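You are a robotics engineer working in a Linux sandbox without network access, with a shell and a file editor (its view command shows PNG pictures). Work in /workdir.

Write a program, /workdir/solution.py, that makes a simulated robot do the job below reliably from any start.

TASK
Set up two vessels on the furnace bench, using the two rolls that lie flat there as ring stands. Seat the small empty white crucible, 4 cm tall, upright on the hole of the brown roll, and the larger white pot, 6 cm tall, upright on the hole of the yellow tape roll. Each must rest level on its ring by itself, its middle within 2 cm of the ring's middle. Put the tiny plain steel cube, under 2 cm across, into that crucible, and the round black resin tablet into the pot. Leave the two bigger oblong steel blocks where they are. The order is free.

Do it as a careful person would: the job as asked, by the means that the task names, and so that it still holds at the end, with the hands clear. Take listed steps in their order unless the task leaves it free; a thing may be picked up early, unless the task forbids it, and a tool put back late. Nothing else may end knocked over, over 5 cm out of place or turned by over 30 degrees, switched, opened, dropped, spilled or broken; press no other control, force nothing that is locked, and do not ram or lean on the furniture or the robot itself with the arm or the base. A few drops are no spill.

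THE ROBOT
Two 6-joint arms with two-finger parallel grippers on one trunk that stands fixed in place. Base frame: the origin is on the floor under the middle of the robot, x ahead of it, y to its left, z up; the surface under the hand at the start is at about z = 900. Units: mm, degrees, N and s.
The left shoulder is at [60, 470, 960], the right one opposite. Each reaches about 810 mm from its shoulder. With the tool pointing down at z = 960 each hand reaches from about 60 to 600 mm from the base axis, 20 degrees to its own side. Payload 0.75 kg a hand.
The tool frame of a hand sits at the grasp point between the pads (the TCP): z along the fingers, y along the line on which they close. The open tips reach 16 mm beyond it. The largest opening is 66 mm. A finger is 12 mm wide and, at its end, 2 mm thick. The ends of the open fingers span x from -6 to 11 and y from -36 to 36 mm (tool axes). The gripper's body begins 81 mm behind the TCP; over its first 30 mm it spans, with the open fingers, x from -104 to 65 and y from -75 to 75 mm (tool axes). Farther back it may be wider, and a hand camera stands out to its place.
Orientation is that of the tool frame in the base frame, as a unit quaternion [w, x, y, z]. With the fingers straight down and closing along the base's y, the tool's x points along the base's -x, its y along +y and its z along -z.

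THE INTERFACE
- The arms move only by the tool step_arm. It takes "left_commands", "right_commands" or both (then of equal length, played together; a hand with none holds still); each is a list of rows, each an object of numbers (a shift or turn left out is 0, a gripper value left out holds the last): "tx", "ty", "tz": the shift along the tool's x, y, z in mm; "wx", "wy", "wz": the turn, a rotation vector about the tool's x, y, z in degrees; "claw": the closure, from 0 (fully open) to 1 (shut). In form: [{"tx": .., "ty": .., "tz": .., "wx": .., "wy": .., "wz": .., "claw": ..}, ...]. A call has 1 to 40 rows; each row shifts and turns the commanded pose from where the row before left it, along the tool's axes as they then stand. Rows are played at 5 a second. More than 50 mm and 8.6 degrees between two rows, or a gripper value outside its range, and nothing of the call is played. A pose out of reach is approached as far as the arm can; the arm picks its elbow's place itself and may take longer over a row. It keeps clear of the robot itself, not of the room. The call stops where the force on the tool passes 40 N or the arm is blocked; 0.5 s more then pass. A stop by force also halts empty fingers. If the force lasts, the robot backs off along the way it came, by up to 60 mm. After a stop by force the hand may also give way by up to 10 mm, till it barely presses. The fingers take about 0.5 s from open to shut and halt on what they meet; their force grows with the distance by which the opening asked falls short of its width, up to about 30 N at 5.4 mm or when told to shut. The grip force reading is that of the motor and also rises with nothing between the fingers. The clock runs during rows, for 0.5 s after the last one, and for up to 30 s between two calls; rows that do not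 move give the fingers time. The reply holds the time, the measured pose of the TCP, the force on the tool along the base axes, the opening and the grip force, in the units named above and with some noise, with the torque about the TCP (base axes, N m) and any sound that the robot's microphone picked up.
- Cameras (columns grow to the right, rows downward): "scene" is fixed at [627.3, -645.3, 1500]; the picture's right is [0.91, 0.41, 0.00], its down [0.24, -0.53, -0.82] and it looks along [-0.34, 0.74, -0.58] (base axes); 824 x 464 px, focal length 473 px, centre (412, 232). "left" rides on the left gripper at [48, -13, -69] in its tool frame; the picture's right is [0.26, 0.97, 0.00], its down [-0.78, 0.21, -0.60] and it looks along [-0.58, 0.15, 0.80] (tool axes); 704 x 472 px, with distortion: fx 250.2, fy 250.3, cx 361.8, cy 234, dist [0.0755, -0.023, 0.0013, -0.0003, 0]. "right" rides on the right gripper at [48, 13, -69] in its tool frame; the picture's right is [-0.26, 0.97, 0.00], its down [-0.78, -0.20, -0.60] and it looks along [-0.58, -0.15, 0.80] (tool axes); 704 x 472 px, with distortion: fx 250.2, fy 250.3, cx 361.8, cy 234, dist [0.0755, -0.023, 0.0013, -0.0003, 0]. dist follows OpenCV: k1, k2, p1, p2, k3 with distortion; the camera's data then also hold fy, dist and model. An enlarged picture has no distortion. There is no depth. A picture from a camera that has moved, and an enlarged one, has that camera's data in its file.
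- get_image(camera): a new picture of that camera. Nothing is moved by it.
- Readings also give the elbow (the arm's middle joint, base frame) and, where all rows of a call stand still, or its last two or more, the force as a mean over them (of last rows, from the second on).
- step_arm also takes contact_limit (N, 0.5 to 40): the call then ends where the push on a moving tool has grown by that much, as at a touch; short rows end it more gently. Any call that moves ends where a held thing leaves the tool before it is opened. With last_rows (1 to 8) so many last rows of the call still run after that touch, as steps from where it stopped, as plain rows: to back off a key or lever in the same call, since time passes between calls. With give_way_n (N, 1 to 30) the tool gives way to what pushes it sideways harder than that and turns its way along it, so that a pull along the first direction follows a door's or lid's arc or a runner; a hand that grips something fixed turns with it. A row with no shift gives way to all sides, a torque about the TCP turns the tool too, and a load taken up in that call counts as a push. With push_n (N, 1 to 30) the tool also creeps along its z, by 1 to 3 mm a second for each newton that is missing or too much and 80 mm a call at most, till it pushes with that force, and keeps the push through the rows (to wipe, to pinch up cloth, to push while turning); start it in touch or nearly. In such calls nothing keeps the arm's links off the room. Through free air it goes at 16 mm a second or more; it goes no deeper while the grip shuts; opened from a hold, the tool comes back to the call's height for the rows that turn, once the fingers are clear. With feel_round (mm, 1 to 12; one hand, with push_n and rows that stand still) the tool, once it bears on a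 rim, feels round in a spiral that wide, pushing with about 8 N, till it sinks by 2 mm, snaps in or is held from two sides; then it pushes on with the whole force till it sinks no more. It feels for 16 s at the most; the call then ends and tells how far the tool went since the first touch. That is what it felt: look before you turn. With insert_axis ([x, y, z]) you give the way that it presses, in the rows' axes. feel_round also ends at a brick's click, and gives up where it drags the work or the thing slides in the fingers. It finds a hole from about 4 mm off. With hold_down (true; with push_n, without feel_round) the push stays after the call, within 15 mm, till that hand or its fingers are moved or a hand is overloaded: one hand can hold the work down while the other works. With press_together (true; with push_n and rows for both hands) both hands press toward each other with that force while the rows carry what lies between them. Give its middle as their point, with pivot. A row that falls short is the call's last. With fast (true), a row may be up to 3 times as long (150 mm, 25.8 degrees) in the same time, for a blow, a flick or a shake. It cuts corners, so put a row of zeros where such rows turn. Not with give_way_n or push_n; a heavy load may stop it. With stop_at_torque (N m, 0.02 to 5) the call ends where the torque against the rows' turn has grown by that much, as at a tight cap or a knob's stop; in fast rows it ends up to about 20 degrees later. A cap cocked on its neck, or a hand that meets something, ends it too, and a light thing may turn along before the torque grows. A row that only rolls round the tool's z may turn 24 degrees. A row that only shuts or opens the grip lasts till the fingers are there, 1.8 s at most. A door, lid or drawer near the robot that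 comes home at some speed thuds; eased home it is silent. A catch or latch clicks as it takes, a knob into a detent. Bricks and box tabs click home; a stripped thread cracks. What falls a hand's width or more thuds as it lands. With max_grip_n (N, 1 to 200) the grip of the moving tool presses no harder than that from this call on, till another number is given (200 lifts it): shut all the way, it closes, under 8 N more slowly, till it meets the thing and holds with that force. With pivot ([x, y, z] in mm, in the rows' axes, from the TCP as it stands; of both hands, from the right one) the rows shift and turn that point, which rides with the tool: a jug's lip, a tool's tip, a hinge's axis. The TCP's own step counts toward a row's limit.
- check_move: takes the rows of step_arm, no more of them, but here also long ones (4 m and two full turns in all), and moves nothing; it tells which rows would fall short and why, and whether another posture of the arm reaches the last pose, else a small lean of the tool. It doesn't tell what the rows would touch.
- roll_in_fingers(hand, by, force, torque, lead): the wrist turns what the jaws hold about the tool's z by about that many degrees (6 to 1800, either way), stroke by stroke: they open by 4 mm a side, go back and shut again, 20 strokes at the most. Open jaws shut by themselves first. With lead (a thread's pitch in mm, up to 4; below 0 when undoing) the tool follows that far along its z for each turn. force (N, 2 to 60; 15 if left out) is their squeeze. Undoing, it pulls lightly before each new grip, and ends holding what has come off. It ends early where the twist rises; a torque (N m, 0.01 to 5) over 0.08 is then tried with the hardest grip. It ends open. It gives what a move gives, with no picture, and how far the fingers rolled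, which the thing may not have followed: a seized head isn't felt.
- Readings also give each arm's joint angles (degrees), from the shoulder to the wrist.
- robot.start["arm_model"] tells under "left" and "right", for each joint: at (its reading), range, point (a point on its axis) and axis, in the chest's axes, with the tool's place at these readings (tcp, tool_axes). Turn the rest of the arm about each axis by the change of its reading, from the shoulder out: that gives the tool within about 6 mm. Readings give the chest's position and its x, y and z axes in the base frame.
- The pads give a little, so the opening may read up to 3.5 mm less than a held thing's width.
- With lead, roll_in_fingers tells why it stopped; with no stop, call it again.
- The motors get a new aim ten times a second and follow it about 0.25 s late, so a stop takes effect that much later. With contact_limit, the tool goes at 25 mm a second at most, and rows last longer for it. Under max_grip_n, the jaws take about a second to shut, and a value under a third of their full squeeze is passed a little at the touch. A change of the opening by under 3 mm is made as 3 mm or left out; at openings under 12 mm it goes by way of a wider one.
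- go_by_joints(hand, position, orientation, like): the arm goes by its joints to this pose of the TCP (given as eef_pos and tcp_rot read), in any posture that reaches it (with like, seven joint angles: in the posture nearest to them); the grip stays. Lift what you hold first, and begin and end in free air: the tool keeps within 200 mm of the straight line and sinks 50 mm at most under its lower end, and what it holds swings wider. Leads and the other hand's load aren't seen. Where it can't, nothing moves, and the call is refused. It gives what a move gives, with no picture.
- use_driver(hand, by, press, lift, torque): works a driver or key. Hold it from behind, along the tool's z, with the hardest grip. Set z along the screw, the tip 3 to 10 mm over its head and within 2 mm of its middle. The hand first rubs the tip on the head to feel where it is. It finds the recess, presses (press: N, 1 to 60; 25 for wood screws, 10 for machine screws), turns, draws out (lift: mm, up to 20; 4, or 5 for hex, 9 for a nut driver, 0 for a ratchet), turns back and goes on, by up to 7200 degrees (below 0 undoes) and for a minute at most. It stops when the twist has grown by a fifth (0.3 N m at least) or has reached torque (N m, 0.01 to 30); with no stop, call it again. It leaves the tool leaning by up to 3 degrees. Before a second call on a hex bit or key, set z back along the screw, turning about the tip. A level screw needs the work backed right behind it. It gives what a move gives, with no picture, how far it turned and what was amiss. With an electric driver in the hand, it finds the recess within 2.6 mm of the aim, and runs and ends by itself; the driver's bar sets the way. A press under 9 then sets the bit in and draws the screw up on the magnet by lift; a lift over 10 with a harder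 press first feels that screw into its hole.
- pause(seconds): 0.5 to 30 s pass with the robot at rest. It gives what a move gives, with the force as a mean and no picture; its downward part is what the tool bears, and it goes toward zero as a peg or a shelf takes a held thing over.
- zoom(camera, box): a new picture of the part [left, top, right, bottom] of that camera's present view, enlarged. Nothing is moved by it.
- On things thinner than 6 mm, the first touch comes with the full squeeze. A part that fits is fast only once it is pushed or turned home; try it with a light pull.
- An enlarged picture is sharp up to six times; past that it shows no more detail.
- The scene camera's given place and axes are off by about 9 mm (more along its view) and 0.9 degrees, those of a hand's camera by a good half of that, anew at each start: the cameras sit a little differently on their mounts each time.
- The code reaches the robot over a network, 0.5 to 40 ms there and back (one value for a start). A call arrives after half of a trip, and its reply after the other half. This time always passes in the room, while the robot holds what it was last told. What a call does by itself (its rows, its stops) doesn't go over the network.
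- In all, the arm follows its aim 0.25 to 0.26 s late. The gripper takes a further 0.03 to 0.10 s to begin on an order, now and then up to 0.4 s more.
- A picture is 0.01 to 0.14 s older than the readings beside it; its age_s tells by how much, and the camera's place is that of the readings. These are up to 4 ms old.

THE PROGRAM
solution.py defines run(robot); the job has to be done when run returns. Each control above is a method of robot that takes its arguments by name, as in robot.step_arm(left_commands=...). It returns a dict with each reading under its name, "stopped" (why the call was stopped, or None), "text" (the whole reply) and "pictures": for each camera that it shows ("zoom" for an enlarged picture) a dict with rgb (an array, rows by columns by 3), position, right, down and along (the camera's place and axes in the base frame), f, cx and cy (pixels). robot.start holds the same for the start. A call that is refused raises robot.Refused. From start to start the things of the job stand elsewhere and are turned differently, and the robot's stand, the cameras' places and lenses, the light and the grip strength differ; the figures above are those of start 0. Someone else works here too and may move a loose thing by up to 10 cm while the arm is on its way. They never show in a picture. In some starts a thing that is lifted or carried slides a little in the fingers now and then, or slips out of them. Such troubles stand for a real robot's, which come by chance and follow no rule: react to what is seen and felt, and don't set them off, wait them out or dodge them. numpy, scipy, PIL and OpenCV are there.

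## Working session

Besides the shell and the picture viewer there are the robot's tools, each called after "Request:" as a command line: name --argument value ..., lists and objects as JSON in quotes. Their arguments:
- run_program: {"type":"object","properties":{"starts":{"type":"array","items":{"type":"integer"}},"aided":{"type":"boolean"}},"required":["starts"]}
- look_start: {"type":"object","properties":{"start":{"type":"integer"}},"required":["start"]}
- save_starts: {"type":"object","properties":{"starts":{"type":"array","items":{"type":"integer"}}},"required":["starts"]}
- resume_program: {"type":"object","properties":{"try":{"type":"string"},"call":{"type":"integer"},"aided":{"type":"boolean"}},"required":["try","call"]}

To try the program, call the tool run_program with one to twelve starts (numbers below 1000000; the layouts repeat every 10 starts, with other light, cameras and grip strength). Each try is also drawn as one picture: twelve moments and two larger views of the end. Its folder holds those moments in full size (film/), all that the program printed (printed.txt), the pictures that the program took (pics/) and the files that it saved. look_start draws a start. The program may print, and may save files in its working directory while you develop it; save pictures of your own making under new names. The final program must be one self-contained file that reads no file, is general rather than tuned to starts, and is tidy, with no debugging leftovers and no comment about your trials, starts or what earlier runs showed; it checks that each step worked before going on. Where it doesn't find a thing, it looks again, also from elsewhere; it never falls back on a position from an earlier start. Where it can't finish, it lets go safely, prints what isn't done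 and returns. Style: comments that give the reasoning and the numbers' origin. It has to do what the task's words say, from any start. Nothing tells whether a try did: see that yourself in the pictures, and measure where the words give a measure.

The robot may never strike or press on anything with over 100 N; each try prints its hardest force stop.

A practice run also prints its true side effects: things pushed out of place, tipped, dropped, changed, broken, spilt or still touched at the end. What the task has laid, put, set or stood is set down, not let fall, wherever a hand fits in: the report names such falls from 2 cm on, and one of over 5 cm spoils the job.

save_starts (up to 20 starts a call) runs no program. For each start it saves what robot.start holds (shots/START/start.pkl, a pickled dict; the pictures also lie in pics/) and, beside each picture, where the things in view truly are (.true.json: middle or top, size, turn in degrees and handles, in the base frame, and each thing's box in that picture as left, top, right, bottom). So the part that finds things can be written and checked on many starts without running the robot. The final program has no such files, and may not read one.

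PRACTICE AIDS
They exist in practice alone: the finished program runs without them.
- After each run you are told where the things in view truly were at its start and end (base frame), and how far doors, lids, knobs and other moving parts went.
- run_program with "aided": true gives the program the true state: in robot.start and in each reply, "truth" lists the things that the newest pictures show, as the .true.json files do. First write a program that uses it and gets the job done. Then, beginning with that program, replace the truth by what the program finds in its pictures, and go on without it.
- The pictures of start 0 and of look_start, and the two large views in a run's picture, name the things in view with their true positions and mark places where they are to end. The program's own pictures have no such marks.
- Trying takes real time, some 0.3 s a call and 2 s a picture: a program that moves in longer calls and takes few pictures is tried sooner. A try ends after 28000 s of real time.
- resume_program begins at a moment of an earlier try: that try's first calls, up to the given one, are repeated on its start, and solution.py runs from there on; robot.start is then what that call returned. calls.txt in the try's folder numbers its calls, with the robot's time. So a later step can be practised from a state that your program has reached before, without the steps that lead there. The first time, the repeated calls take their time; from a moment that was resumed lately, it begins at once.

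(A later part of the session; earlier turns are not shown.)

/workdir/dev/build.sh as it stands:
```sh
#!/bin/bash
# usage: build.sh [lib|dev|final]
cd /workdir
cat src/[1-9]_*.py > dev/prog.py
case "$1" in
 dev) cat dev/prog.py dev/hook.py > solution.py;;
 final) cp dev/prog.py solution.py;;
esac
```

```bash
cd /workdir && grep -E "MOVE|EDGES" runs/009_start7/trace.txt | cut -c1-130 | head -70; sed -n 8,22p runs/009_start7/calls.txt | cut -c1-150
```

```text
0  EDGES crucible 0.130 faint 0.016 empty
1  EDGES crucible 0.038 faint 0.013 empty
2  EDGES crucible 0.037 faint 0.015 empty
3  EDGES crucible 0.063 faint 0.017 empty
4 MOVE left 13 to [220. 469.9 1120.] az -0 t 0 miss [-3.1 1. 0.9 -1. -0.3 -0.1] q [109. -6. 107. 2.] F 12 
6 MOVE right 7 to [352.9 -191.2 996.6] az 45 t 0 miss [0.8 -0.3 -0.1 0.3 0. -0.1] q [90. -2. 83. 1.] F 8 
7  EDGES crucible 0.042 faint 0.011 empty
8 MOVE right 7 to [354.6 -191.4 966.6] az 45 t 0 miss [-0.9 0.4 1.8 -0. 0.2 -0.2] q [94. -2. 77. 2.] F 8 
9 MOVE right 1 to [354.6 -191.4 966.6] az 45 t 0 miss [-0.2 0.4 -0.3 0. 0. 0.3] q [94. -2. 77. 1.] F 8 
10  EDGES crucible 0.044 faint 0.011 empty
11 MOVE right 3 to [354.8 -191.4 953.7] az 45 t 0 miss [0.6 0.2 -0.2 0.2 -0.2 -0.2] q [96. -2. 74. 2.] F 8 
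12  EDGES crucible 0.045 faint 0.011 empty
16  EDGES crucible 0.046 faint 0.012 empty
18 MOVE right 1 to [354.8 -191.3 950.7] az 45 t 0 miss [-0.8 0.9 0.5 -0. 0.2 0.1] q [95. -2. 74. 2.] F 17 
19 MOVE right 1 to [354.8 -191.3 950.7] az 45 t 0 miss [0.1 -0.5 0.5 -0.2 0. 0.2] q [95. -2. 74. 2.] F 18 
24  EDGES crucible 0.052 faint 0.012 empty
26 MOVE right 1 to [354.6 -191.9 947.7] az 45 t 0 miss [-0.6 -0.5 -0.1 0.3 0.3 -0.1] q [96. -1. 74. 1.] F 15 
31  EDGES crucible 0.050 faint 0.012 empty
33 MOVE right 1 to [354.2 -188.2 944.] az 45 t 0 miss [-0.8 0.9 0.3 -0.1 -0.1 -0.] q [96. -2. 73. 2.] F 7 
34 MOVE right 1 to [354.2 -188.2 944.] az 45 t 0 miss [-0.6 0.5 -0.2 -0.1 -0.1 -0.] q [96. -2. 73. 2.] F 7 
36 MOVE right 1 to [354.6 -189.9 944.1] az 45 t 0 miss [-0.2 -0. -0.5 -0.3 0.2 0.1] q [96. -2. 74. 2.] F 13 
43 MOVE right 2 to [354.7 -190. 941.1] az 45 t 0 miss [1.2 -0.1 1.3 0.3 -0.3 -0.] q [96. -2. 72. 2.] F 15 
44 MOVE right 1 to [354.7 -190. 941.1] az 45 t 0 miss [0.5 1.5 0.8 0.2 -0.2 -0.1] q [96. -2. 73. 2.] F 9 
45 MOVE right 1 to [354.7 -190. 941.1] az 45 t 0 miss [-1.1 -1.6 -0.9 -0.4 0.4 0.] q [96. -2. 73. 2.] F 6 
46 MOVE right 1 to [354.7 -190. 941.1] az 45 t 0 miss [-0.4 -0.5 1.5 0.3 -0.1 0.1] q [96. -2. 73. 1.] F 7 
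48 MOVE right 1 to [353.9 -191.7 941.1] az 45 t 0 miss [-0.8 -0.5 -1.4 -0. 0.1 0.1] q [97. -2. 72. 2.] F 7 
49 MOVE right 1 to [353.9 -191.7 941.1] az 45 t 0 miss [-0.3 -0.5 -0.8 -0.1 0.1 -0.1] q [97. -2. 72. 2.] F 15 
56 MOVE right 1 to [353.9 -191.7 938.2] az 45 t 0 miss [-0.4 0.7 -1. -0.2 0.1 -0.1] q [97. -2. 72. 2.] F 18 
57 MOVE right 1 to [353.9 -191.7 938.2] az 45 t 0 miss [-0.3 0.5 -1. -0.2 0.1 0.3] q [97. -2. 72. 1.] F 14 
59 MOVE right 1 to [356. -190.5 938.2] az 45 t 0 miss [0.4 0.7 1. 0. -0.1 0.] q [96. -2. 72. 2.] F 17 
60 MOVE right 1 to [356. -190.5 938.2] az 45 t 0 miss [0.6 0. 0.5 0.1 0.2 0.1] q [96. -1. 72. 1.] F 11 
67 MOVE right 12 to [356.2 -190.5 996.2] az 45 t 0 miss [-0.1 -0.2 0.1 0.5 0. -0.2] q [89. -1. 82. 1.] F 9 
68 MOVE right 12 to [220. -470.1 1120.] az 0 t 0 miss [-1.7 -2.7 3.4 0.3 -0.7 -0.3] q [110. -1. 108. 2.] F 10 
70 MOVE left 9 to [356.7 335.1 1016.1] az -30 t 0 miss [2.1 -3.4 -1.9 0.2 -0.1 -0.3] q [103. -5. 82. 5.] F 13 
71  EDGES pot 0.068 faint 0.018 empty
72 MOVE left 7 to [355.1 335.2 986.] az -30 t 0 miss [-1.6 -2.5 0.2 0. 0.2 -0.2] q [109. -5. 77. 6.] F 10 
73 MOVE left 1 to [355.1 335.2 986.] az -30 t 0 miss [-0.7 -0.4 -0.3 0. 0.1 0.1] q [109. -5. 76. 6.] F 10 
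74  EDGES pot 0.062 faint 0.018 empty
75 MOVE left 3 to [355.3 335.3 973.] az -30 t 0 miss [-0.2 0.7 0.1 0.1 0.1 -0.1] q [111. -5. 74. 7.] F 7 
76  EDGES pot 0.056 faint 0.019 empty
80  EDGES pot 0.068 faint 0.018 empty
82 MOVE left 1 to [355.5 335.4 970.] az -30 t 0 miss [-1.1 -2.3 -1.4 -0.1 -0.2 -0.4] q [112. -5. 73. 7.] F 6 
83 MOVE left 1 to [355.5 335.4 970.] az -30 t 0 miss [-0.7 -0.6 0.4 0.1 0.4 -0.] q [111. -5. 74. 7.] F 13 
84  EDGES pot 0.061 faint 0.019 empty
88  EDGES pot 0.064 faint 0.019 empty
90 MOVE left 1 to [355.8 336. 967.] az -30 t 0 miss [-0.2 0.1 -0.2 -0.1 0.2 0.2] q [112. -5. 73. 7.] F 15 
91  EDGES pot 0.067 faint 0.018 empty
95  EDGES pot 0.060 faint 0.019 empty
97 MOVE left 1 to [356.2 336.3 964.] az -30 t 0 miss [-0.3 0.5 0.6 -0.2 -0.4 0.2] q [113. -5. 72. 7.] F 6 
98  EDGES pot 0.062 faint 0.018 empty
102  EDGES pot 0.054 faint 0.018 empty
104 MOVE left 1 to [355.4 337.1 961.1] az -30 t 0 miss [0. 0.5 -0.8 0.1 0.4 -0.2] q [113. -5. 72. 8.] F 5 
105  EDGES pot 0.072 faint 0.018 empty
109  EDGES pot 0.053 faint 0.018 empty
111 MOVE left 1 to [357.4 339.1 958.2] az -30 t 0 miss [0.1 0.1 0.8 0.1 -0.1 0.2] q [113. -5. 71. 7.] F 12 
112  EDGES pot 0.065 faint 0.018 empty
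116  EDGES pot 0.051 faint 0.017 empty
118 MOVE left 12 to [360.7 338.1 1016.2] az -30 t 0 miss [1.4 -0.3 0.3 -0.3 0. 0.3] q [104. -6. 82. 7.] F 9 
8 18.2 s step_arm
9 19.1 s step_arm
10 19.2 s get_image
11 20.8 s step_arm
12 20.8 s get_image
13 33.3 s step_arm
14 34.4 s step_arm
15 46.5 s step_arm
16 46.5 s get_image
17 48.1 s step_arm
18 49.1 s step_arm
19 50.0 s step_arm
20 50.0 s get_image
21 62.4 s step_arm
22 63.8 s step_arm
```

```bash
cd /workdir && dev/build.sh dev
```

```text
(no output)
```

Request:
run_program --starts '[7,8]' --aided true

```text
start 7: the program ran to its end; ended at 170 s after 114 calls; force stops 0; side effects: none; picture: runs/010_start7/film.png
truly, at the start (base frame, mm): crucible middle [351.0, -197.0, 920.0], turned 15.0 degrees; emery cloth roll middle [510.0, -48.0, 920.0], turned 49.0 degrees; dosing pot middle [350.0, 333.0, 930.0], turned 90.0 degrees; tape roll middle [334.0, 211.0, 925.0], turned -89.0 degrees; steel section middle [427.0, -300.0, 907.0], turned 125.0 degrees; resin tablet middle [317.0, -90.0, 911.0], turned 167.0 degrees; steel test block middle [390.0, 51.0, 908.0], turned -80.0 degrees; steel test block middle [390.0, -99.0, 908.0], turned -100.0 degrees; quench furnace heat switch middle [555.0, -272.0, 966.0], turned to 0.0 degrees (shut 0.0, open 90.0); quench furnace drop gate middle [688.0, -70.0, 1083.0], slid to 0.0 (shut 0.0, open 122.0)
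truly, at the end (base frame, mm): crucible middle [510.0, -48.0, 945.0], turned -31.0 degrees; emery cloth roll middle [510.0, -48.0, 920.0], turned 49.0 degrees; dosing pot middle [336.0, 210.0, 980.0], turned 59.0 degrees; tape roll middle [334.0, 211.0, 925.0], turned -89.0 degrees; steel section middle [511.0, -48.0, 937.0], turned -166.0 degrees; resin tablet middle [335.0, 213.0, 965.0], turned 166.0 degrees; glued stud pair middle [370.0, 550.0, 938.0], turned 90.0 degrees; curing oven door middle [489.0, 533.0, 1207.0], turned to 0.0 degrees (shut 0.0, open 110.0); glued stud pair middle [380.0, 650.0, 938.0], turned 90.0 degrees; quench furnace heat switch middle [555.0, -272.0, 966.0], turned to 0.0 degrees (shut 0.0, open 90.0)
truly, parts that move: quench furnace heat switch turns from 0 (shut) to 90 (open) degrees: 0 at the start, 0 to 0 on the way, 0 at the end; quench furnace drop gate slides from 0 (shut) to 122 (open) mm: 0 at the start, 0 to 0 on the way, 0 at the end; curing oven door turns from 0 (shut) to 110 (open) degrees: 0 at the start, 0 to 0 on the way, 0 at the end; curing oven heat dial turns from 0 (shut) to 180 (open) degrees: 0 at the start, 0 to 0 on the way, 0 at the end; curing oven power switch turns from 0 (shut) to 90 (open) degrees: 0 at the start, 0 to 0 on the way, 0 at the end; quench furnace lid turns from 0 (shut) to 100 (open) degrees: -0 at the start, -0 to -0 on the way, -0 at the end
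right hand: the cube to the crucible
from near by, the cube lies otherwise than was thought
right hand: the cube to the crucible
right hand: the crucible to the brown roll
left hand: the tablet to the pot
left hand: the pot to the yellow roll
Both vessels are seated and filled.
calls 115 real 304 cpu 44

start 8: the program ran to its end; ended at 1497 s after 879 calls; force stops 0; side effects: none; picture: runs/010_start8/film.png
truly, at the start (base frame, mm): crucible middle [503.0, -239.0, 920.0], turned -175.0 degrees; emery cloth roll middle [630.0, 40.0, 920.0], turned -8.0 degrees; dosing pot middle [497.0, 323.0, 930.0], turned -165.0 degrees; tape roll middle [456.0, 168.0, 925.0], turned 31.0 degrees; steel section middle [379.0, -139.0, 907.0], turned -143.0 degrees; resin tablet middle [399.0, 1.0, 911.0], turned 81.0 degrees; curing oven door middle [539.0, 333.0, 1207.0], turned to 0.0 degrees (shut 0.0, open 110.0); glued stud pair middle [420.0, 350.0, 938.0], turned 90.0 degrees; steel test block middle [440.0, -86.0, 908.0], turned -100.0 degrees; steel test block middle [440.0, 64.0, 908.0], turned -80.0 degrees; glued stud pair middle [430.0, 450.0, 938.0], turned 90.0 degrees; curing oven heat dial middle [535.0, 401.0, 962.0], turned to -0.0 degrees (shut 0.0, open 180.0)
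truly, at the end (base frame, mm): crucible middle [624.0, 34.0, 944.0], turned 15.0 degrees; emery cloth roll middle [624.0, 34.0, 920.0], turned -9.0 degrees; dosing pot middle [458.0, 168.0, 980.0], turned -173.0 degrees; tape roll middle [456.0, 168.0, 925.0], turned 31.0 degrees; resin tablet middle [460.0, 172.0, 965.0], turned 78.0 degrees; glued stud pair middle [430.0, 450.0, 938.0], turned 90.0 degrees; glued stud pair middle [420.0, 350.0, 938.0], turned 90.0 degrees; curing oven door middle [539.0, 333.0, 1207.0], turned to 0.0 degrees (shut 0.0, open 110.0); curing oven power switch middle [535.0, 519.0, 962.0], turned to -0.0 degrees (shut 0.0, open 90.0); curing oven heat dial middle [535.0, 401.0, 962.0], turned to -0.0 degrees (shut 0.0, open 180.0); quench furnace heat switch middle [605.0, -472.0, 966.0], turned to -0.0 degrees (shut 0.0, open 90.0)
truly, parts that move: curing oven door turns from 0 (shut) to 110 (open) degrees: 0 at the start, 0 to 0 on the way, 0 at the end; curing oven heat dial turns from 0 (shut) to 180 (open) degrees: -0 at the start, -0 to -0 on the way, -0 at the end; curing oven power switch turns from 0 (shut) to 90 (open) degrees: -0 at the start, -0 to -0 on the way, -0 at the end; quench furnace drop gate slides from 0 (shut) to 122 (open) mm: 0 at the start, 0 to 0 on the way, 0 at the end; quench furnace lid turns from 0 (shut) to 100 (open) degrees: -0 at the start, -0 to -0 on the way, -0 at the end; quench furnace heat switch turns from 0 (shut) to 90 (open) degrees: -0 at the start, -0 to -0 on the way, -0 at the end; muffle furnace door turns from 0 (shut) to 110 (open) degrees: 0 at the start, 0 to 0 on the way, -0 at the end; muffle furnace heat dial turns from 0 (shut) to 180 (open) degrees: 0 at the start, 0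 to 0 on the way, 0 at the end
right hand: the cube to the crucible
from near by, the cube lies otherwise than was thought
right hand: the cube to the crucible
from near by, the cube lies otherwise than was thought
right hand: the cube to the crucible
right hand: the crucible to the brown roll
right hand: the crucible to the brown roll
right hand: the crucible to the brown roll
left hand: the pot to a free spot
right hand: the tablet to the pot
left hand: the pot to the yellow roll
left hand: the pot to a free spot
left hand: the tablet to the pot
the tablet is not where it was
left hand: the pot to the yellow roll
right hand: the crucible to the brown roll
right hand: the crucible to the brown roll
right hand: the crucible to the brown roll
left hand: the pot to a free spot
left hand: the tablet to the pot
the tablet is not where it was
left hand: the tablet to the pot
the left arm stopped: stopped in row 9 (left hand): the arm was blocked (hand on something outside); the commanded pose is now the measured one
left hand: the pot to the yellow roll
this hand cannot bring the pot to the yellow roll
this hand cannot bring the pot to the yellow roll
this hand cannot bring the pot to the yellow roll
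left hand: the pot to the yellow roll
right hand: the crucible to the brown roll
Not done: the tablet was not seen in the pot
calls 880 real 2635 cpu 251
```

```bash
cd /workdir; wc -l src/*.py; cat src/1_geometry.py src/2_models.py
```

```text
  228 src/1_geometry.py
  234 src/2_models.py
  462 src/3_sight.py
  252 src/4_motion.py
  486 src/5_job.py
 1662 total
"""Seat a crucible and a pot on two rolls; put a steel cube into one and a tablet into the other.

The arm's readings are several degrees and millimetres off, and its force reading is mostly
friction, so the work is done by sight:

* Every thing is a small solid of known size whose edges are fitted to the pictures.
* One Kalman filter holds the places of the things together with the errors of the arms and the
  cameras. Each picture improves all of them.
* Grips and ways are chosen afresh from what is seen, clear of the furniture and the other things.
* Each step is checked in a picture; one that failed is planned again from the new state.

Units are mm, degrees and N. A pose is a 4 x 4 matrix, in the base frame unless said otherwise.
"""
import collections
import copy
import itertools

import cv2
import numpy as np
from scipy.sparse.csgraph import dijkstra
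from scipy.spatial.transform import Rotation

BENCH_Z = 900.0
UP = np.array([0.0, 0.0, 1.0])


class Mishap(Exception):
    """A step did not go as planned."""


# ---------------------------------------------------------------------------------------------
# Poses. These functions also work on stacks of poses.
# ---------------------------------------------------------------------------------------------

def shift(offset):
    offset = np.asarray(offset, float)
    T = np.zeros(offset.shape[:-1] + (4, 4)) + np.eye(4)
    T[..., :3, 3] = offset
    return T


def turn(vector):
    """The pose that turns by a rotation vector."""
    vector = np.radians(np.asarray(vector, float))
    T = shift(np.zeros(vector.shape))
    T[..., :3, :3] = Rotation.from_rotvec(vector.reshape(-1, 3)).as_matrix().reshape(
        vector.shape + (3,))
    return T


def about(axis, angle):
    return turn(np.multiply.outer(angle, np.eye(3)["xyz".index(axis)]))


def place(T):
    return T[..., :3, 3]


def apply(T, points):
    return points @ np.swapaxes(T[..., :3, :3], -1, -2) + T[..., None, :3, 3]


def nudge(T, step):
    """T shifted by step[:3] and turned about its own origin by step[3:], in the parent's axes."""
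    step = np.asarray(step, float)
    moved = turn(step[..., 3:]) @ T
    moved[..., :3, 3] = place(T) + step[..., :3]
    return moved


def difference(A, B):
    """The step that nudges B into A."""
    R = A[..., :3, :3] @ np.swapaxes(B[..., :3, :3], -1, -2)
    vector = Rotation.from_matrix(R.reshape(-1, 3, 3)).as_rotvec(degrees=True)
    return np.concatenate([place(A) - place(B), vector.reshape(R.shape[:-1])], -1)


def heading(azimuth, tilt):
    """The tool pointing down and leaning by tilt toward azimuth; the fingers close level."""
    return about("z", azimuth) @ about("y", 180.0 - np.asarray(tilt, float))


def lean(T):
    """How far the z axis of a pose is from upright."""
    return np.degrees(np.arccos(np.clip(T[..., 2, 2], -1, 1)))


def azimuth_of(T):
    """The azimuth of a tool pose, or the yaw of an upright thing: both have a level y axis."""
    return np.degrees(np.arctan2(-T[..., 0, 1], T[..., 1, 1]))


def line(A, B, pace):
    """Poses on the straight way from A (left out) to B, at most `pace` mm or 6 degrees apart."""
    step = difference(B, A)
    count = int(max(norm(step[:3]) / pace, norm(step[3:]) / 6)) + 1
    return nudge(A, np.outer(np.arange(1, count + 1) / count, step))


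def grid(*axes):
    return np.stack(np.meshgrid(*axes, indexing="ij"), -1).reshape(-1, len(axes)).astype(float)


inv = np.linalg.inv


def norm(vectors):
    return np.linalg.norm(vectors, axis=-1)


# ---------------------------------------------------------------------------------------------
# Solids: they give edges to look for, hide what is behind them and are kept clear of.
# ---------------------------------------------------------------------------------------------

def circle(radius, z, corners=32):
    angle = np.arange(corners) * 2 * np.pi / corners
    return np.c_[radius * np.cos(angle), radius * np.sin(angle), np.full(corners, float(z))]


def rectangle(x0, x1, y0, y1, z):
    return np.array([[x0, y0, z], [x1, y0, z], [x1, y1, z], [x0, y1, z]], float)


class Solid:
    """A convex body stacked from polygons, with sample points every `pitch` along its edges.

    An edge's polarity is +1 where the picture is brighter outside it, -1 where it is brighter
    inside, 0 where that depends on the light. `outline` and `rim` give it for the silhouette and
    for the last polygon; `marks` are further (polygon, polarity) edges on the top face. Without
    a `foot`, the first polygon is no edge: the solid goes on into another there.
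    """

    def __init__(self, rings, pitch, outline=0, rim=0, marks=(), creases=True, foot=True):
        rings = np.array(rings, float)
        levels, n = rings.shape[:2]
        self.rings, self.outline = rings, outline
        self.middle = rings.mean((0, 1))
        self.radius = norm(rings - self.middle).max()
        sides = [rings[[k, k, k + 1, k + 1], [i, (i + 1) % n, (i + 1) % n, i]]
                 for k in range(levels - 1) for i in range(n)]
        faces = [rings[0], *sides, rings[-1]]
        centres = np.array([f.mean(0) for f in faces])
        normals = np.array([np.cross(f - c, np.roll(f, -1, 0) - c).sum(0)
                            for f, c in zip(faces, centres)])
        normals *= (np.sign((normals * (centres - self.middle)).sum(1)) / norm(normals))[:, None]
        self.normals, self.offsets = normals, (normals * centres).sum(1)
        top = len(faces) - 1

        def face(k, i):
            return 0 if k < 0 else top if k == levels - 1 else 1 + k * n + i % n

        edges = [(rings[k, i], rings[k, (i + 1) % n], face(k - 1, i), face(k, i),
                  rim * (k == levels - 1)) for k in range(not foot, levels) for i in range(n)]
        edges += [(rings[k, i], rings[k + 1, i], face(k, i - 1), face(k, i), 0)
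                  for k in range(levels - 1) for i in range(n)]
        edges += [(a, b, top, top, polarity) for ring, polarity in marks
                  for a, b in zip(ring, np.roll(ring, -1, 0))]
        samples = []
        for a, b, one, other, polarity in edges:
            count = max(1, round(norm(b - a) / pitch))
            samples += [(a + (j + 0.5) / count * (b - a), (b - a) / count, (one, other), polarity)
                        for j in range(count)]
        self.points, self.steps, self.faces, self.polarity = map(np.array, zip(*samples))
        is_mark = self.faces[:, 0] == self.faces[:, 1]
        self.sharp = is_mark | creases & (normals[self.faces].prod(1).sum(1) < 0.7)
        # Outward is away from the middle of the top face for its edges, else from the body's.
        on_top = (self.faces == top).any(1)
        self.outward = self.points - np.where(on_top[:, None], centres[-1], self.middle)

    def edges_from(self, eye):
        """Indices and polarities of the samples on the silhouette and on visible creases."""
        facing = (self.normals @ eye > self.offsets)[self.faces]
        silhouette = facing[:, 0] != facing[:, 1]
        index = np.flatnonzero(silhouette | self.sharp & facing[:, 0])
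        polarity = np.where(facing[:, 1], self.polarity, 0) + self.outline * silhouette
        return index, polarity[index]

    def hides(self, eye, points, grow):
        """Which of the sight lines from the eye to the points pass through the grown solid."""
        near = self.normals @ eye - self.offsets - grow
        far = points @ self.normals.T - self.offsets - grow
        crossing = near / (near - far + 1e-9)
        enter = np.where((near > 0) & (far <= 0), crossing, 0).max(-1)
        leave = np.where((near <= 0) & (far > 0), crossing, 1).min(-1)
        return (enter < leave) & ~((near > 0) & (far > 0)).any(-1)

    def skin(self, spacing):
        """Points spread over the surface; the corners are among them."""
        caps = self.rings[[0, -1]].mean(1, keepdims=True) + 0 * self.rings[0]
        rings, cloud = [caps[0], *self.rings, caps[1]], []
        for low, high in zip(rings, rings[1:]):
            for t in np.linspace(0, 1, 2 + int(norm(high - low).max() / spacing)):
                ring = low + t * (high - low)
                for a, b in zip(ring, np.roll(ring, -1, 0)):
                    cloud.append(np.linspace(a, b, 1 + int(norm(b - a) / spacing), False))
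        cloud = np.concatenate([*self.rings, *cloud])
        return cloud[np.unique(cloud // (0.6 * spacing), axis=0, return_index=True)[1]]


class Box(Solid):
    wall = None

    def __init__(self, x0, x1, y0, y1, z0, z1, pitch=6.0):
        super().__init__([rectangle(x0, x1, y0, y1, z0), rectangle(x0, x1, y0, y1, z1)], pitch)
        self.half = np.array([x1 - x0, y1 - y0, z1 - z0]) / 2

    def distance(self, points):
        gap = np.abs(points - self.middle) - self.half
        return norm(np.maximum(gap, 0)) + np.minimum(gap.max(-1), 0)


class Round(Solid):
    """A turned body with a profile of (radius, z); with a wall thickness, an open cup."""

    def __init__(self, profile, wall=None, marks=(), pitch=0.7, **looks):
        self.radii, self.heights = np.array(profile, float).T
        self.wall = wall
        marks = [(circle(radius, self.heights[-1]), polarity) for radius, polarity in marks]
        super().__init__([circle(*level) for level in profile], pitch, marks=marks, **looks)

    def distance(self, points):
        z = points[..., 2]
        side = norm(points[..., :2]) - np.interp(z, self.heights, self.radii)
        if self.wall:
            side = np.maximum(side, -side - self.wall)
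        end = np.maximum(z - self.heights[-1], self.heights[0] - z)
        return (np.hypot(np.maximum(side, 0), np.maximum(end, 0))
                + np.minimum(np.maximum(side, end), 0))


# ---------------------------------------------------------------------------------------------
# What there is. The sizes were measured in enlarged pictures. A thing's frame sits in the middle
# of its foot.
# ---------------------------------------------------------------------------------------------

class Body:
    """Solids that move as one. Its pose is `base`, nudged by six numbers of the filter."""

    def __init__(self, name, solids, rests=(), colour=None, tolerance=0.2, base=None, holder=None):
        self.name, self.solids = name, solids
        self.variants = [solids]    # a box is modelled upright, once for each way round
        self.rests = list(rests)    # the ways it can lie on the bench
        self.colour = colour        # test on the logarithm of its top's colour over the bench's
        self.tolerance = tolerance  # how well its edges match the model
        self.base = base            # None while its place is unknown
        self.holder = holder        # the arm in whose tool frame `base` is given
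        self.doubted = False        # the last picture that should have shown it did not
        self.last_seen = None       # where to search first when it is missing
        self.vessel = None          # the vessel that it may have got into
        self.inside = False         # it was seen in there
        self.slot = None

    @property
    def shape(self):
        return self.solids[0]

    @property
    def height(self):
        return self.shape.rings[-1, 0, 2]

    @property
    def missing(self):
        return not self.holder and not self.inside and (self.base is None or self.doubted)


def turned(rest, step, span=180):
    return list(about("z", np.arange(0, span, step)) @ rest)


def on_its_side(shape):
    """The pose of a round thing that lies on the line from its widest place to the one below."""
    (r0, r1), (z0, z1) = shape.radii[-3:][:2], shape.heights[-3:][:2]
    T = about("y", 90 - np.degrees(np.arctan2(r1 - r0, z1 - z0)))
    T = shift(-apply(T, shape.middle[None])[0]) @ T
    return shift(-apply(T, shape.rings)[..., 2].min() * UP) @ T


def is_yellow(c):
    return min(c[0], c[1]) - c[2] > 0.4


def is_brown(c):
    return c[0] - c[1] > 0.04 and not is_yellow(c)


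def is_grey(c):
    return np.ptp(c) < 0.4


def is_white(c):
    return is_grey(c) and c.mean() > -0.15


def is_black(c):
    return is_grey(c) and c.mean() < -0.28


def make_things():
    """The loose things, the easiest to recognise first: each find rules out places for the next."""
    upright = [np.eye(4)]
    block = Box(-20, 20, -15, 15, 0, 16, 0.7)
    stud = Round([(13, 0), (13, 77)])
    cubes = [[Box(-x / 2, x / 2, -y / 2, y / 2, 0, z, 0.7)]
             for z, y, x in itertools.permutations((14, 16, 18))]
    pot = Round([(27.75, 0), (32, 60)], wall=3, rim=-1, marks=[(29, 1)])
    crucible = Round([(12.9, 0), (20.1, 14), (22.4, 38.5), (22.2, 40)], wall=2.5, rim=-1,
                     marks=[(19.9, 1)])
    things = [
        Body("yellow roll", [Round([(45, 0), (45, 50)], marks=[(24, 1)])], upright, is_yellow),
        Body("brown roll", [Round([(50, 0), (50, 40)], marks=[(22, -1), (19.5, 1)])], upright,
             is_brown),
        Body("pot", [pot], upright, is_white),
        Body("crucible", [crucible], upright, is_white, tolerance=0.35),
        Body("tablet", [Round([(18, 0), (18, 22)], outline=1)], upright, is_black),
        Body("block", [block], turned(np.eye(4), 10), is_grey, tolerance=0.3),
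        Body("second block", [block], turned(np.eye(4), 10), is_grey, tolerance=0.3),
        Body("stud", [stud], upright, is_grey, tolerance=0.5),
        Body("second stud", [stud], upright, is_grey, tolerance=0.5),
        Body("cube", cubes[0], turned(np.eye(4), 15), is_grey, tolerance=0.3),
    ]
    things[-1].variants = cubes
    return {thing.name: thing for thing in things}


def make_furniture():
    """Bench, furnace and oven, from the bench's front edge in line with the furnace's middle.

    The first body has the edges that are sharp enough to look for; the second has the parts that
    are only to be kept clear of.
    """
    plain = [Box(0, 650, -780, 1460, -30, 0),        # bench top
             Box(260, 580, -380, 140, 0, 12),        # furnace: base plate,
             Box(270, 526, -375, -150, 12, 122),     # control box,
             Box(329, 556, -125, 125, 190, 250),     # chamber,
             Box(328, 329, -45, 45, 198, 245),       # warning label,
             Box(331, 531, -100, 100, 250, 280),     # lid
             Box(200, 590, 390, 850, 15, 496),       # oven: housing,
             Box(180, 200, 390, 850, 118, 496)]      # door
    rough = [Box(307, 540, -120, 120, 12, 190),      # quench pot and the chamber's legs
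             Box(253, 330, -47, 47, 175, 191),       # handle of the drop gate
             Box(312, 330, -68, 68, 170, 196),       # drop gate
             Box(340, 380, -20, 20, 280, 325),       # knob of the lid
             Box(243, 270, -219, -185, 49, 83),      # heat switch
             Box(136, 180, 427, 443, 253, 362),      # oven: handle,
             Box(172, 200, 650, 810, 44, 80),        # dials,
             Box(260, 310, 362, 390, 0, 40)]         # fixing bracket
    return Body("furniture", plain, list(about("z", np.arange(-6.0, 7, 2))), tolerance=2.0), rough


# The hand, in the tool frame. A finger is a wedge, 10 mm wide and 2 mm thick at its end, given
# here for the shut hand; it only touches things with its last few millimetres.
TIP = np.array([3.0, 0.0, 16.0])
MAX_OPENING = 66.0
FINGER_TIP = Solid([rectangle(-15.6, 15.6, 3.8, 18.4, -22), rectangle(-1.95, 7.9, 0, 1.9, 16)],
                   pitch=0.7, outline=1, creases=False, foot=False)
FINGER_ROOT = Solid([rectangle(-20, 20, 8, 38, -81), rectangle(-28, 29, 5, 37, -48),
                     rectangle(-15.6, 15.6, 3.8, 18.4, -22)], pitch=6.0)
HAND_CAMERA = Box(32, 70, -30, 30, -112, -62)
HAND_PARTS = [Box(-32, 32, -76, 76, -112, -81),      # rail
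              Box(-108, -32, -26, 26, -140, -81),    # unused camera and its bracket
              Box(-34, 34, -34, 34, -225, -112)]     # motors, up to the wrist
MIRROR = np.diag([1.0, -1.0, 1.0, 1.0])


def finger_frames(opening):
    return [side @ shift([0, opening / 2, 0]) for side in (np.eye(4), MIRROR)]


# ---------------------------------------------------------------------------------------------
# The arm: waist, shoulder, elbow, and a roll-pitch-roll wrist.
# ---------------------------------------------------------------------------------------------

# From robot.start["arm_model"]; the upper arm is cranked forward by atan(60 / 300).
UPPER_ARM, FOREARM, WRIST_TO_TCP, CRANK = 305.85, 300.0, 199.8, 11.23
LINK = Box(-40, 40, -40, 40, -30, 330, pitch=50)

# The filter's numbers for one arm, and how large they may be. The joints' zeros are off, most of
# all in the wrist; the links sag under their weight; the camera sits askew on the hand. What
# this does not explain is called play, and is forgotten as the arm moves on.
ZEROS, SAG, STAND, PLAY, MOUNT = (slice(0, 6), slice(6, 9), slice(9, 12), slice(12, 18),
                                  slice(18, 24))
ARM_SPREAD = np.array([1, 1, 1, 3, 2.5, 2, 0.6, 0.6, 0.6, 5, 5, 5,
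                       1.2, 1.2, 1.2, 0.3, 0.3, 0.3, 4, 4, 4, 0.35, 0.35, 0.35])


# A joint stops short of its command by its friction, around an offset from the arm's weight
# (degrees, from readings after moves in both directions). Both are adapted after each move.
FRICTION = np.array([0.15, 0.88, 0.47, 0.18, 0.28, 0.15])
DROOP = np.array([0, -0.3, -0.2, 0, 0, 0])


class Arm:
    """Kinematics and present readings. Both arms' joints are counted as the right one's are."""

    def __init__(self, name, start):
        self.name = name
        self.shoulder = np.add(start["chest position"], start["arm_model"][name]["point"][1])
        self.side = np.sign(self.shoulder[1])
        self.read(start)
        self.mount = inv(self.forward(self.joints)) @ camera_pose(start["pictures"][name])
        self.command = self.joints.copy()  # where the motors were last told to go
        self.friction, self.droop = FRICTION.copy(), DROOP.copy()
        self.load, self.gripped = None, 0.0  # what it holds, and the opening when it took that
        self.slot = None

    def read(self, reply):
        T = shift(reply[self.name + "_eef_pos"])
        T[:3, :3] = Rotation.from_quat(np.roll(reply[self.name + "_tcp_rot"], -1)).as_matrix()
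        self.joints = self.inverse(T)
        self.opening = reply[self.name + "_opening"]

    def links(self, q):
        """Poses at the shoulder, the elbow and the TCP, each with z along its link."""
        upper = shift(self.shoulder) @ about("z", q[..., 0]) @ about("y", q[..., 1] + CRANK)
        fore = upper @ shift(UPPER_ARM * UP) @ about("y", q[..., 2] - CRANK)
        wrist = about("z", q[..., 3]) @ about("y", q[..., 4]) @ about("z", q[..., 5])
        return upper, fore, fore @ shift(FOREARM * UP) @ wrist @ shift(WRIST_TO_TCP * UP)

    def forward(self, q):
        return self.links(q)[2]

    def inverse(self, T):
        """Joints with the elbow up and the wrist bent down; out of reach, with a straight arm."""
        wrist = place(T) - WRIST_TO_TCP * T[..., :3, 2] - self.shoulder
        span = np.clip(norm(wrist), 10, UPPER_ARM + FOREARM)

        def corner(a, b):
            return np.degrees(np.arccos(np.clip((a * a + span ** 2 - b * b) / (2 * a * span),
                                                -1, 1)))

        waist = np.degrees(np.arctan2(wrist[..., 1], wrist[..., 0]))
        slope = np.degrees(np.arctan2(norm(wrist[..., :2]), wrist[..., 2]))
        shoulder = slope - corner(UPPER_ARM, FOREARM) - CRANK
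        forearm = slope + corner(FOREARM, UPPER_ARM)
        W = about("y", -forearm) @ about("z", -waist) @ T
        last = np.degrees([np.arctan2(W[..., 1, 2], W[..., 0, 2]), np.radians(lean(W)),
                           np.arctan2(W[..., 2, 1], -W[..., 2, 0])])
        return np.stack([waist, shoulder, forearm - shoulder, *last], -1)

    def joint_errors(self, q, errors):
        """Wrong zeros, and a sag that grows with the lever of each link's weight."""
        upper = np.sin(np.radians(q[..., 1] + CRANK))
        fore = np.sin(np.radians(q[..., 1] + q[..., 2]))
        hand = np.sin(np.radians(q[..., 1] + q[..., 2] + q[..., 4]))
        sag = errors[..., SAG] * np.stack([upper + (fore + hand) / 2, fore + hand / 2, hand], -1)
        return errors[..., ZEROS] + sag @ np.eye(6)[[1, 2, 4]]

    def true_pose(self, q, errors):
        T = self.forward(q + self.joint_errors(q, errors))
        return shift(errors[..., STAND]) @ nudge(T, errors[..., PLAY])

    def joints_for(self, T, errors):
        """The joint readings at which the tool truly is at T."""
        q = self.inverse(nudge(shift(-errors[STAND]) @ T, -errors[PLAY]))
        return q - self.joint_errors(q - self.joint_errors(q, errors), errors)


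def camera_pose(picture):
    T = shift(picture["position"])
    u, _, v = np.linalg.svd(np.array([picture["right"], picture["down"], picture["along"]]).T)
    T[:3, :3] = u @ v
    return T
```

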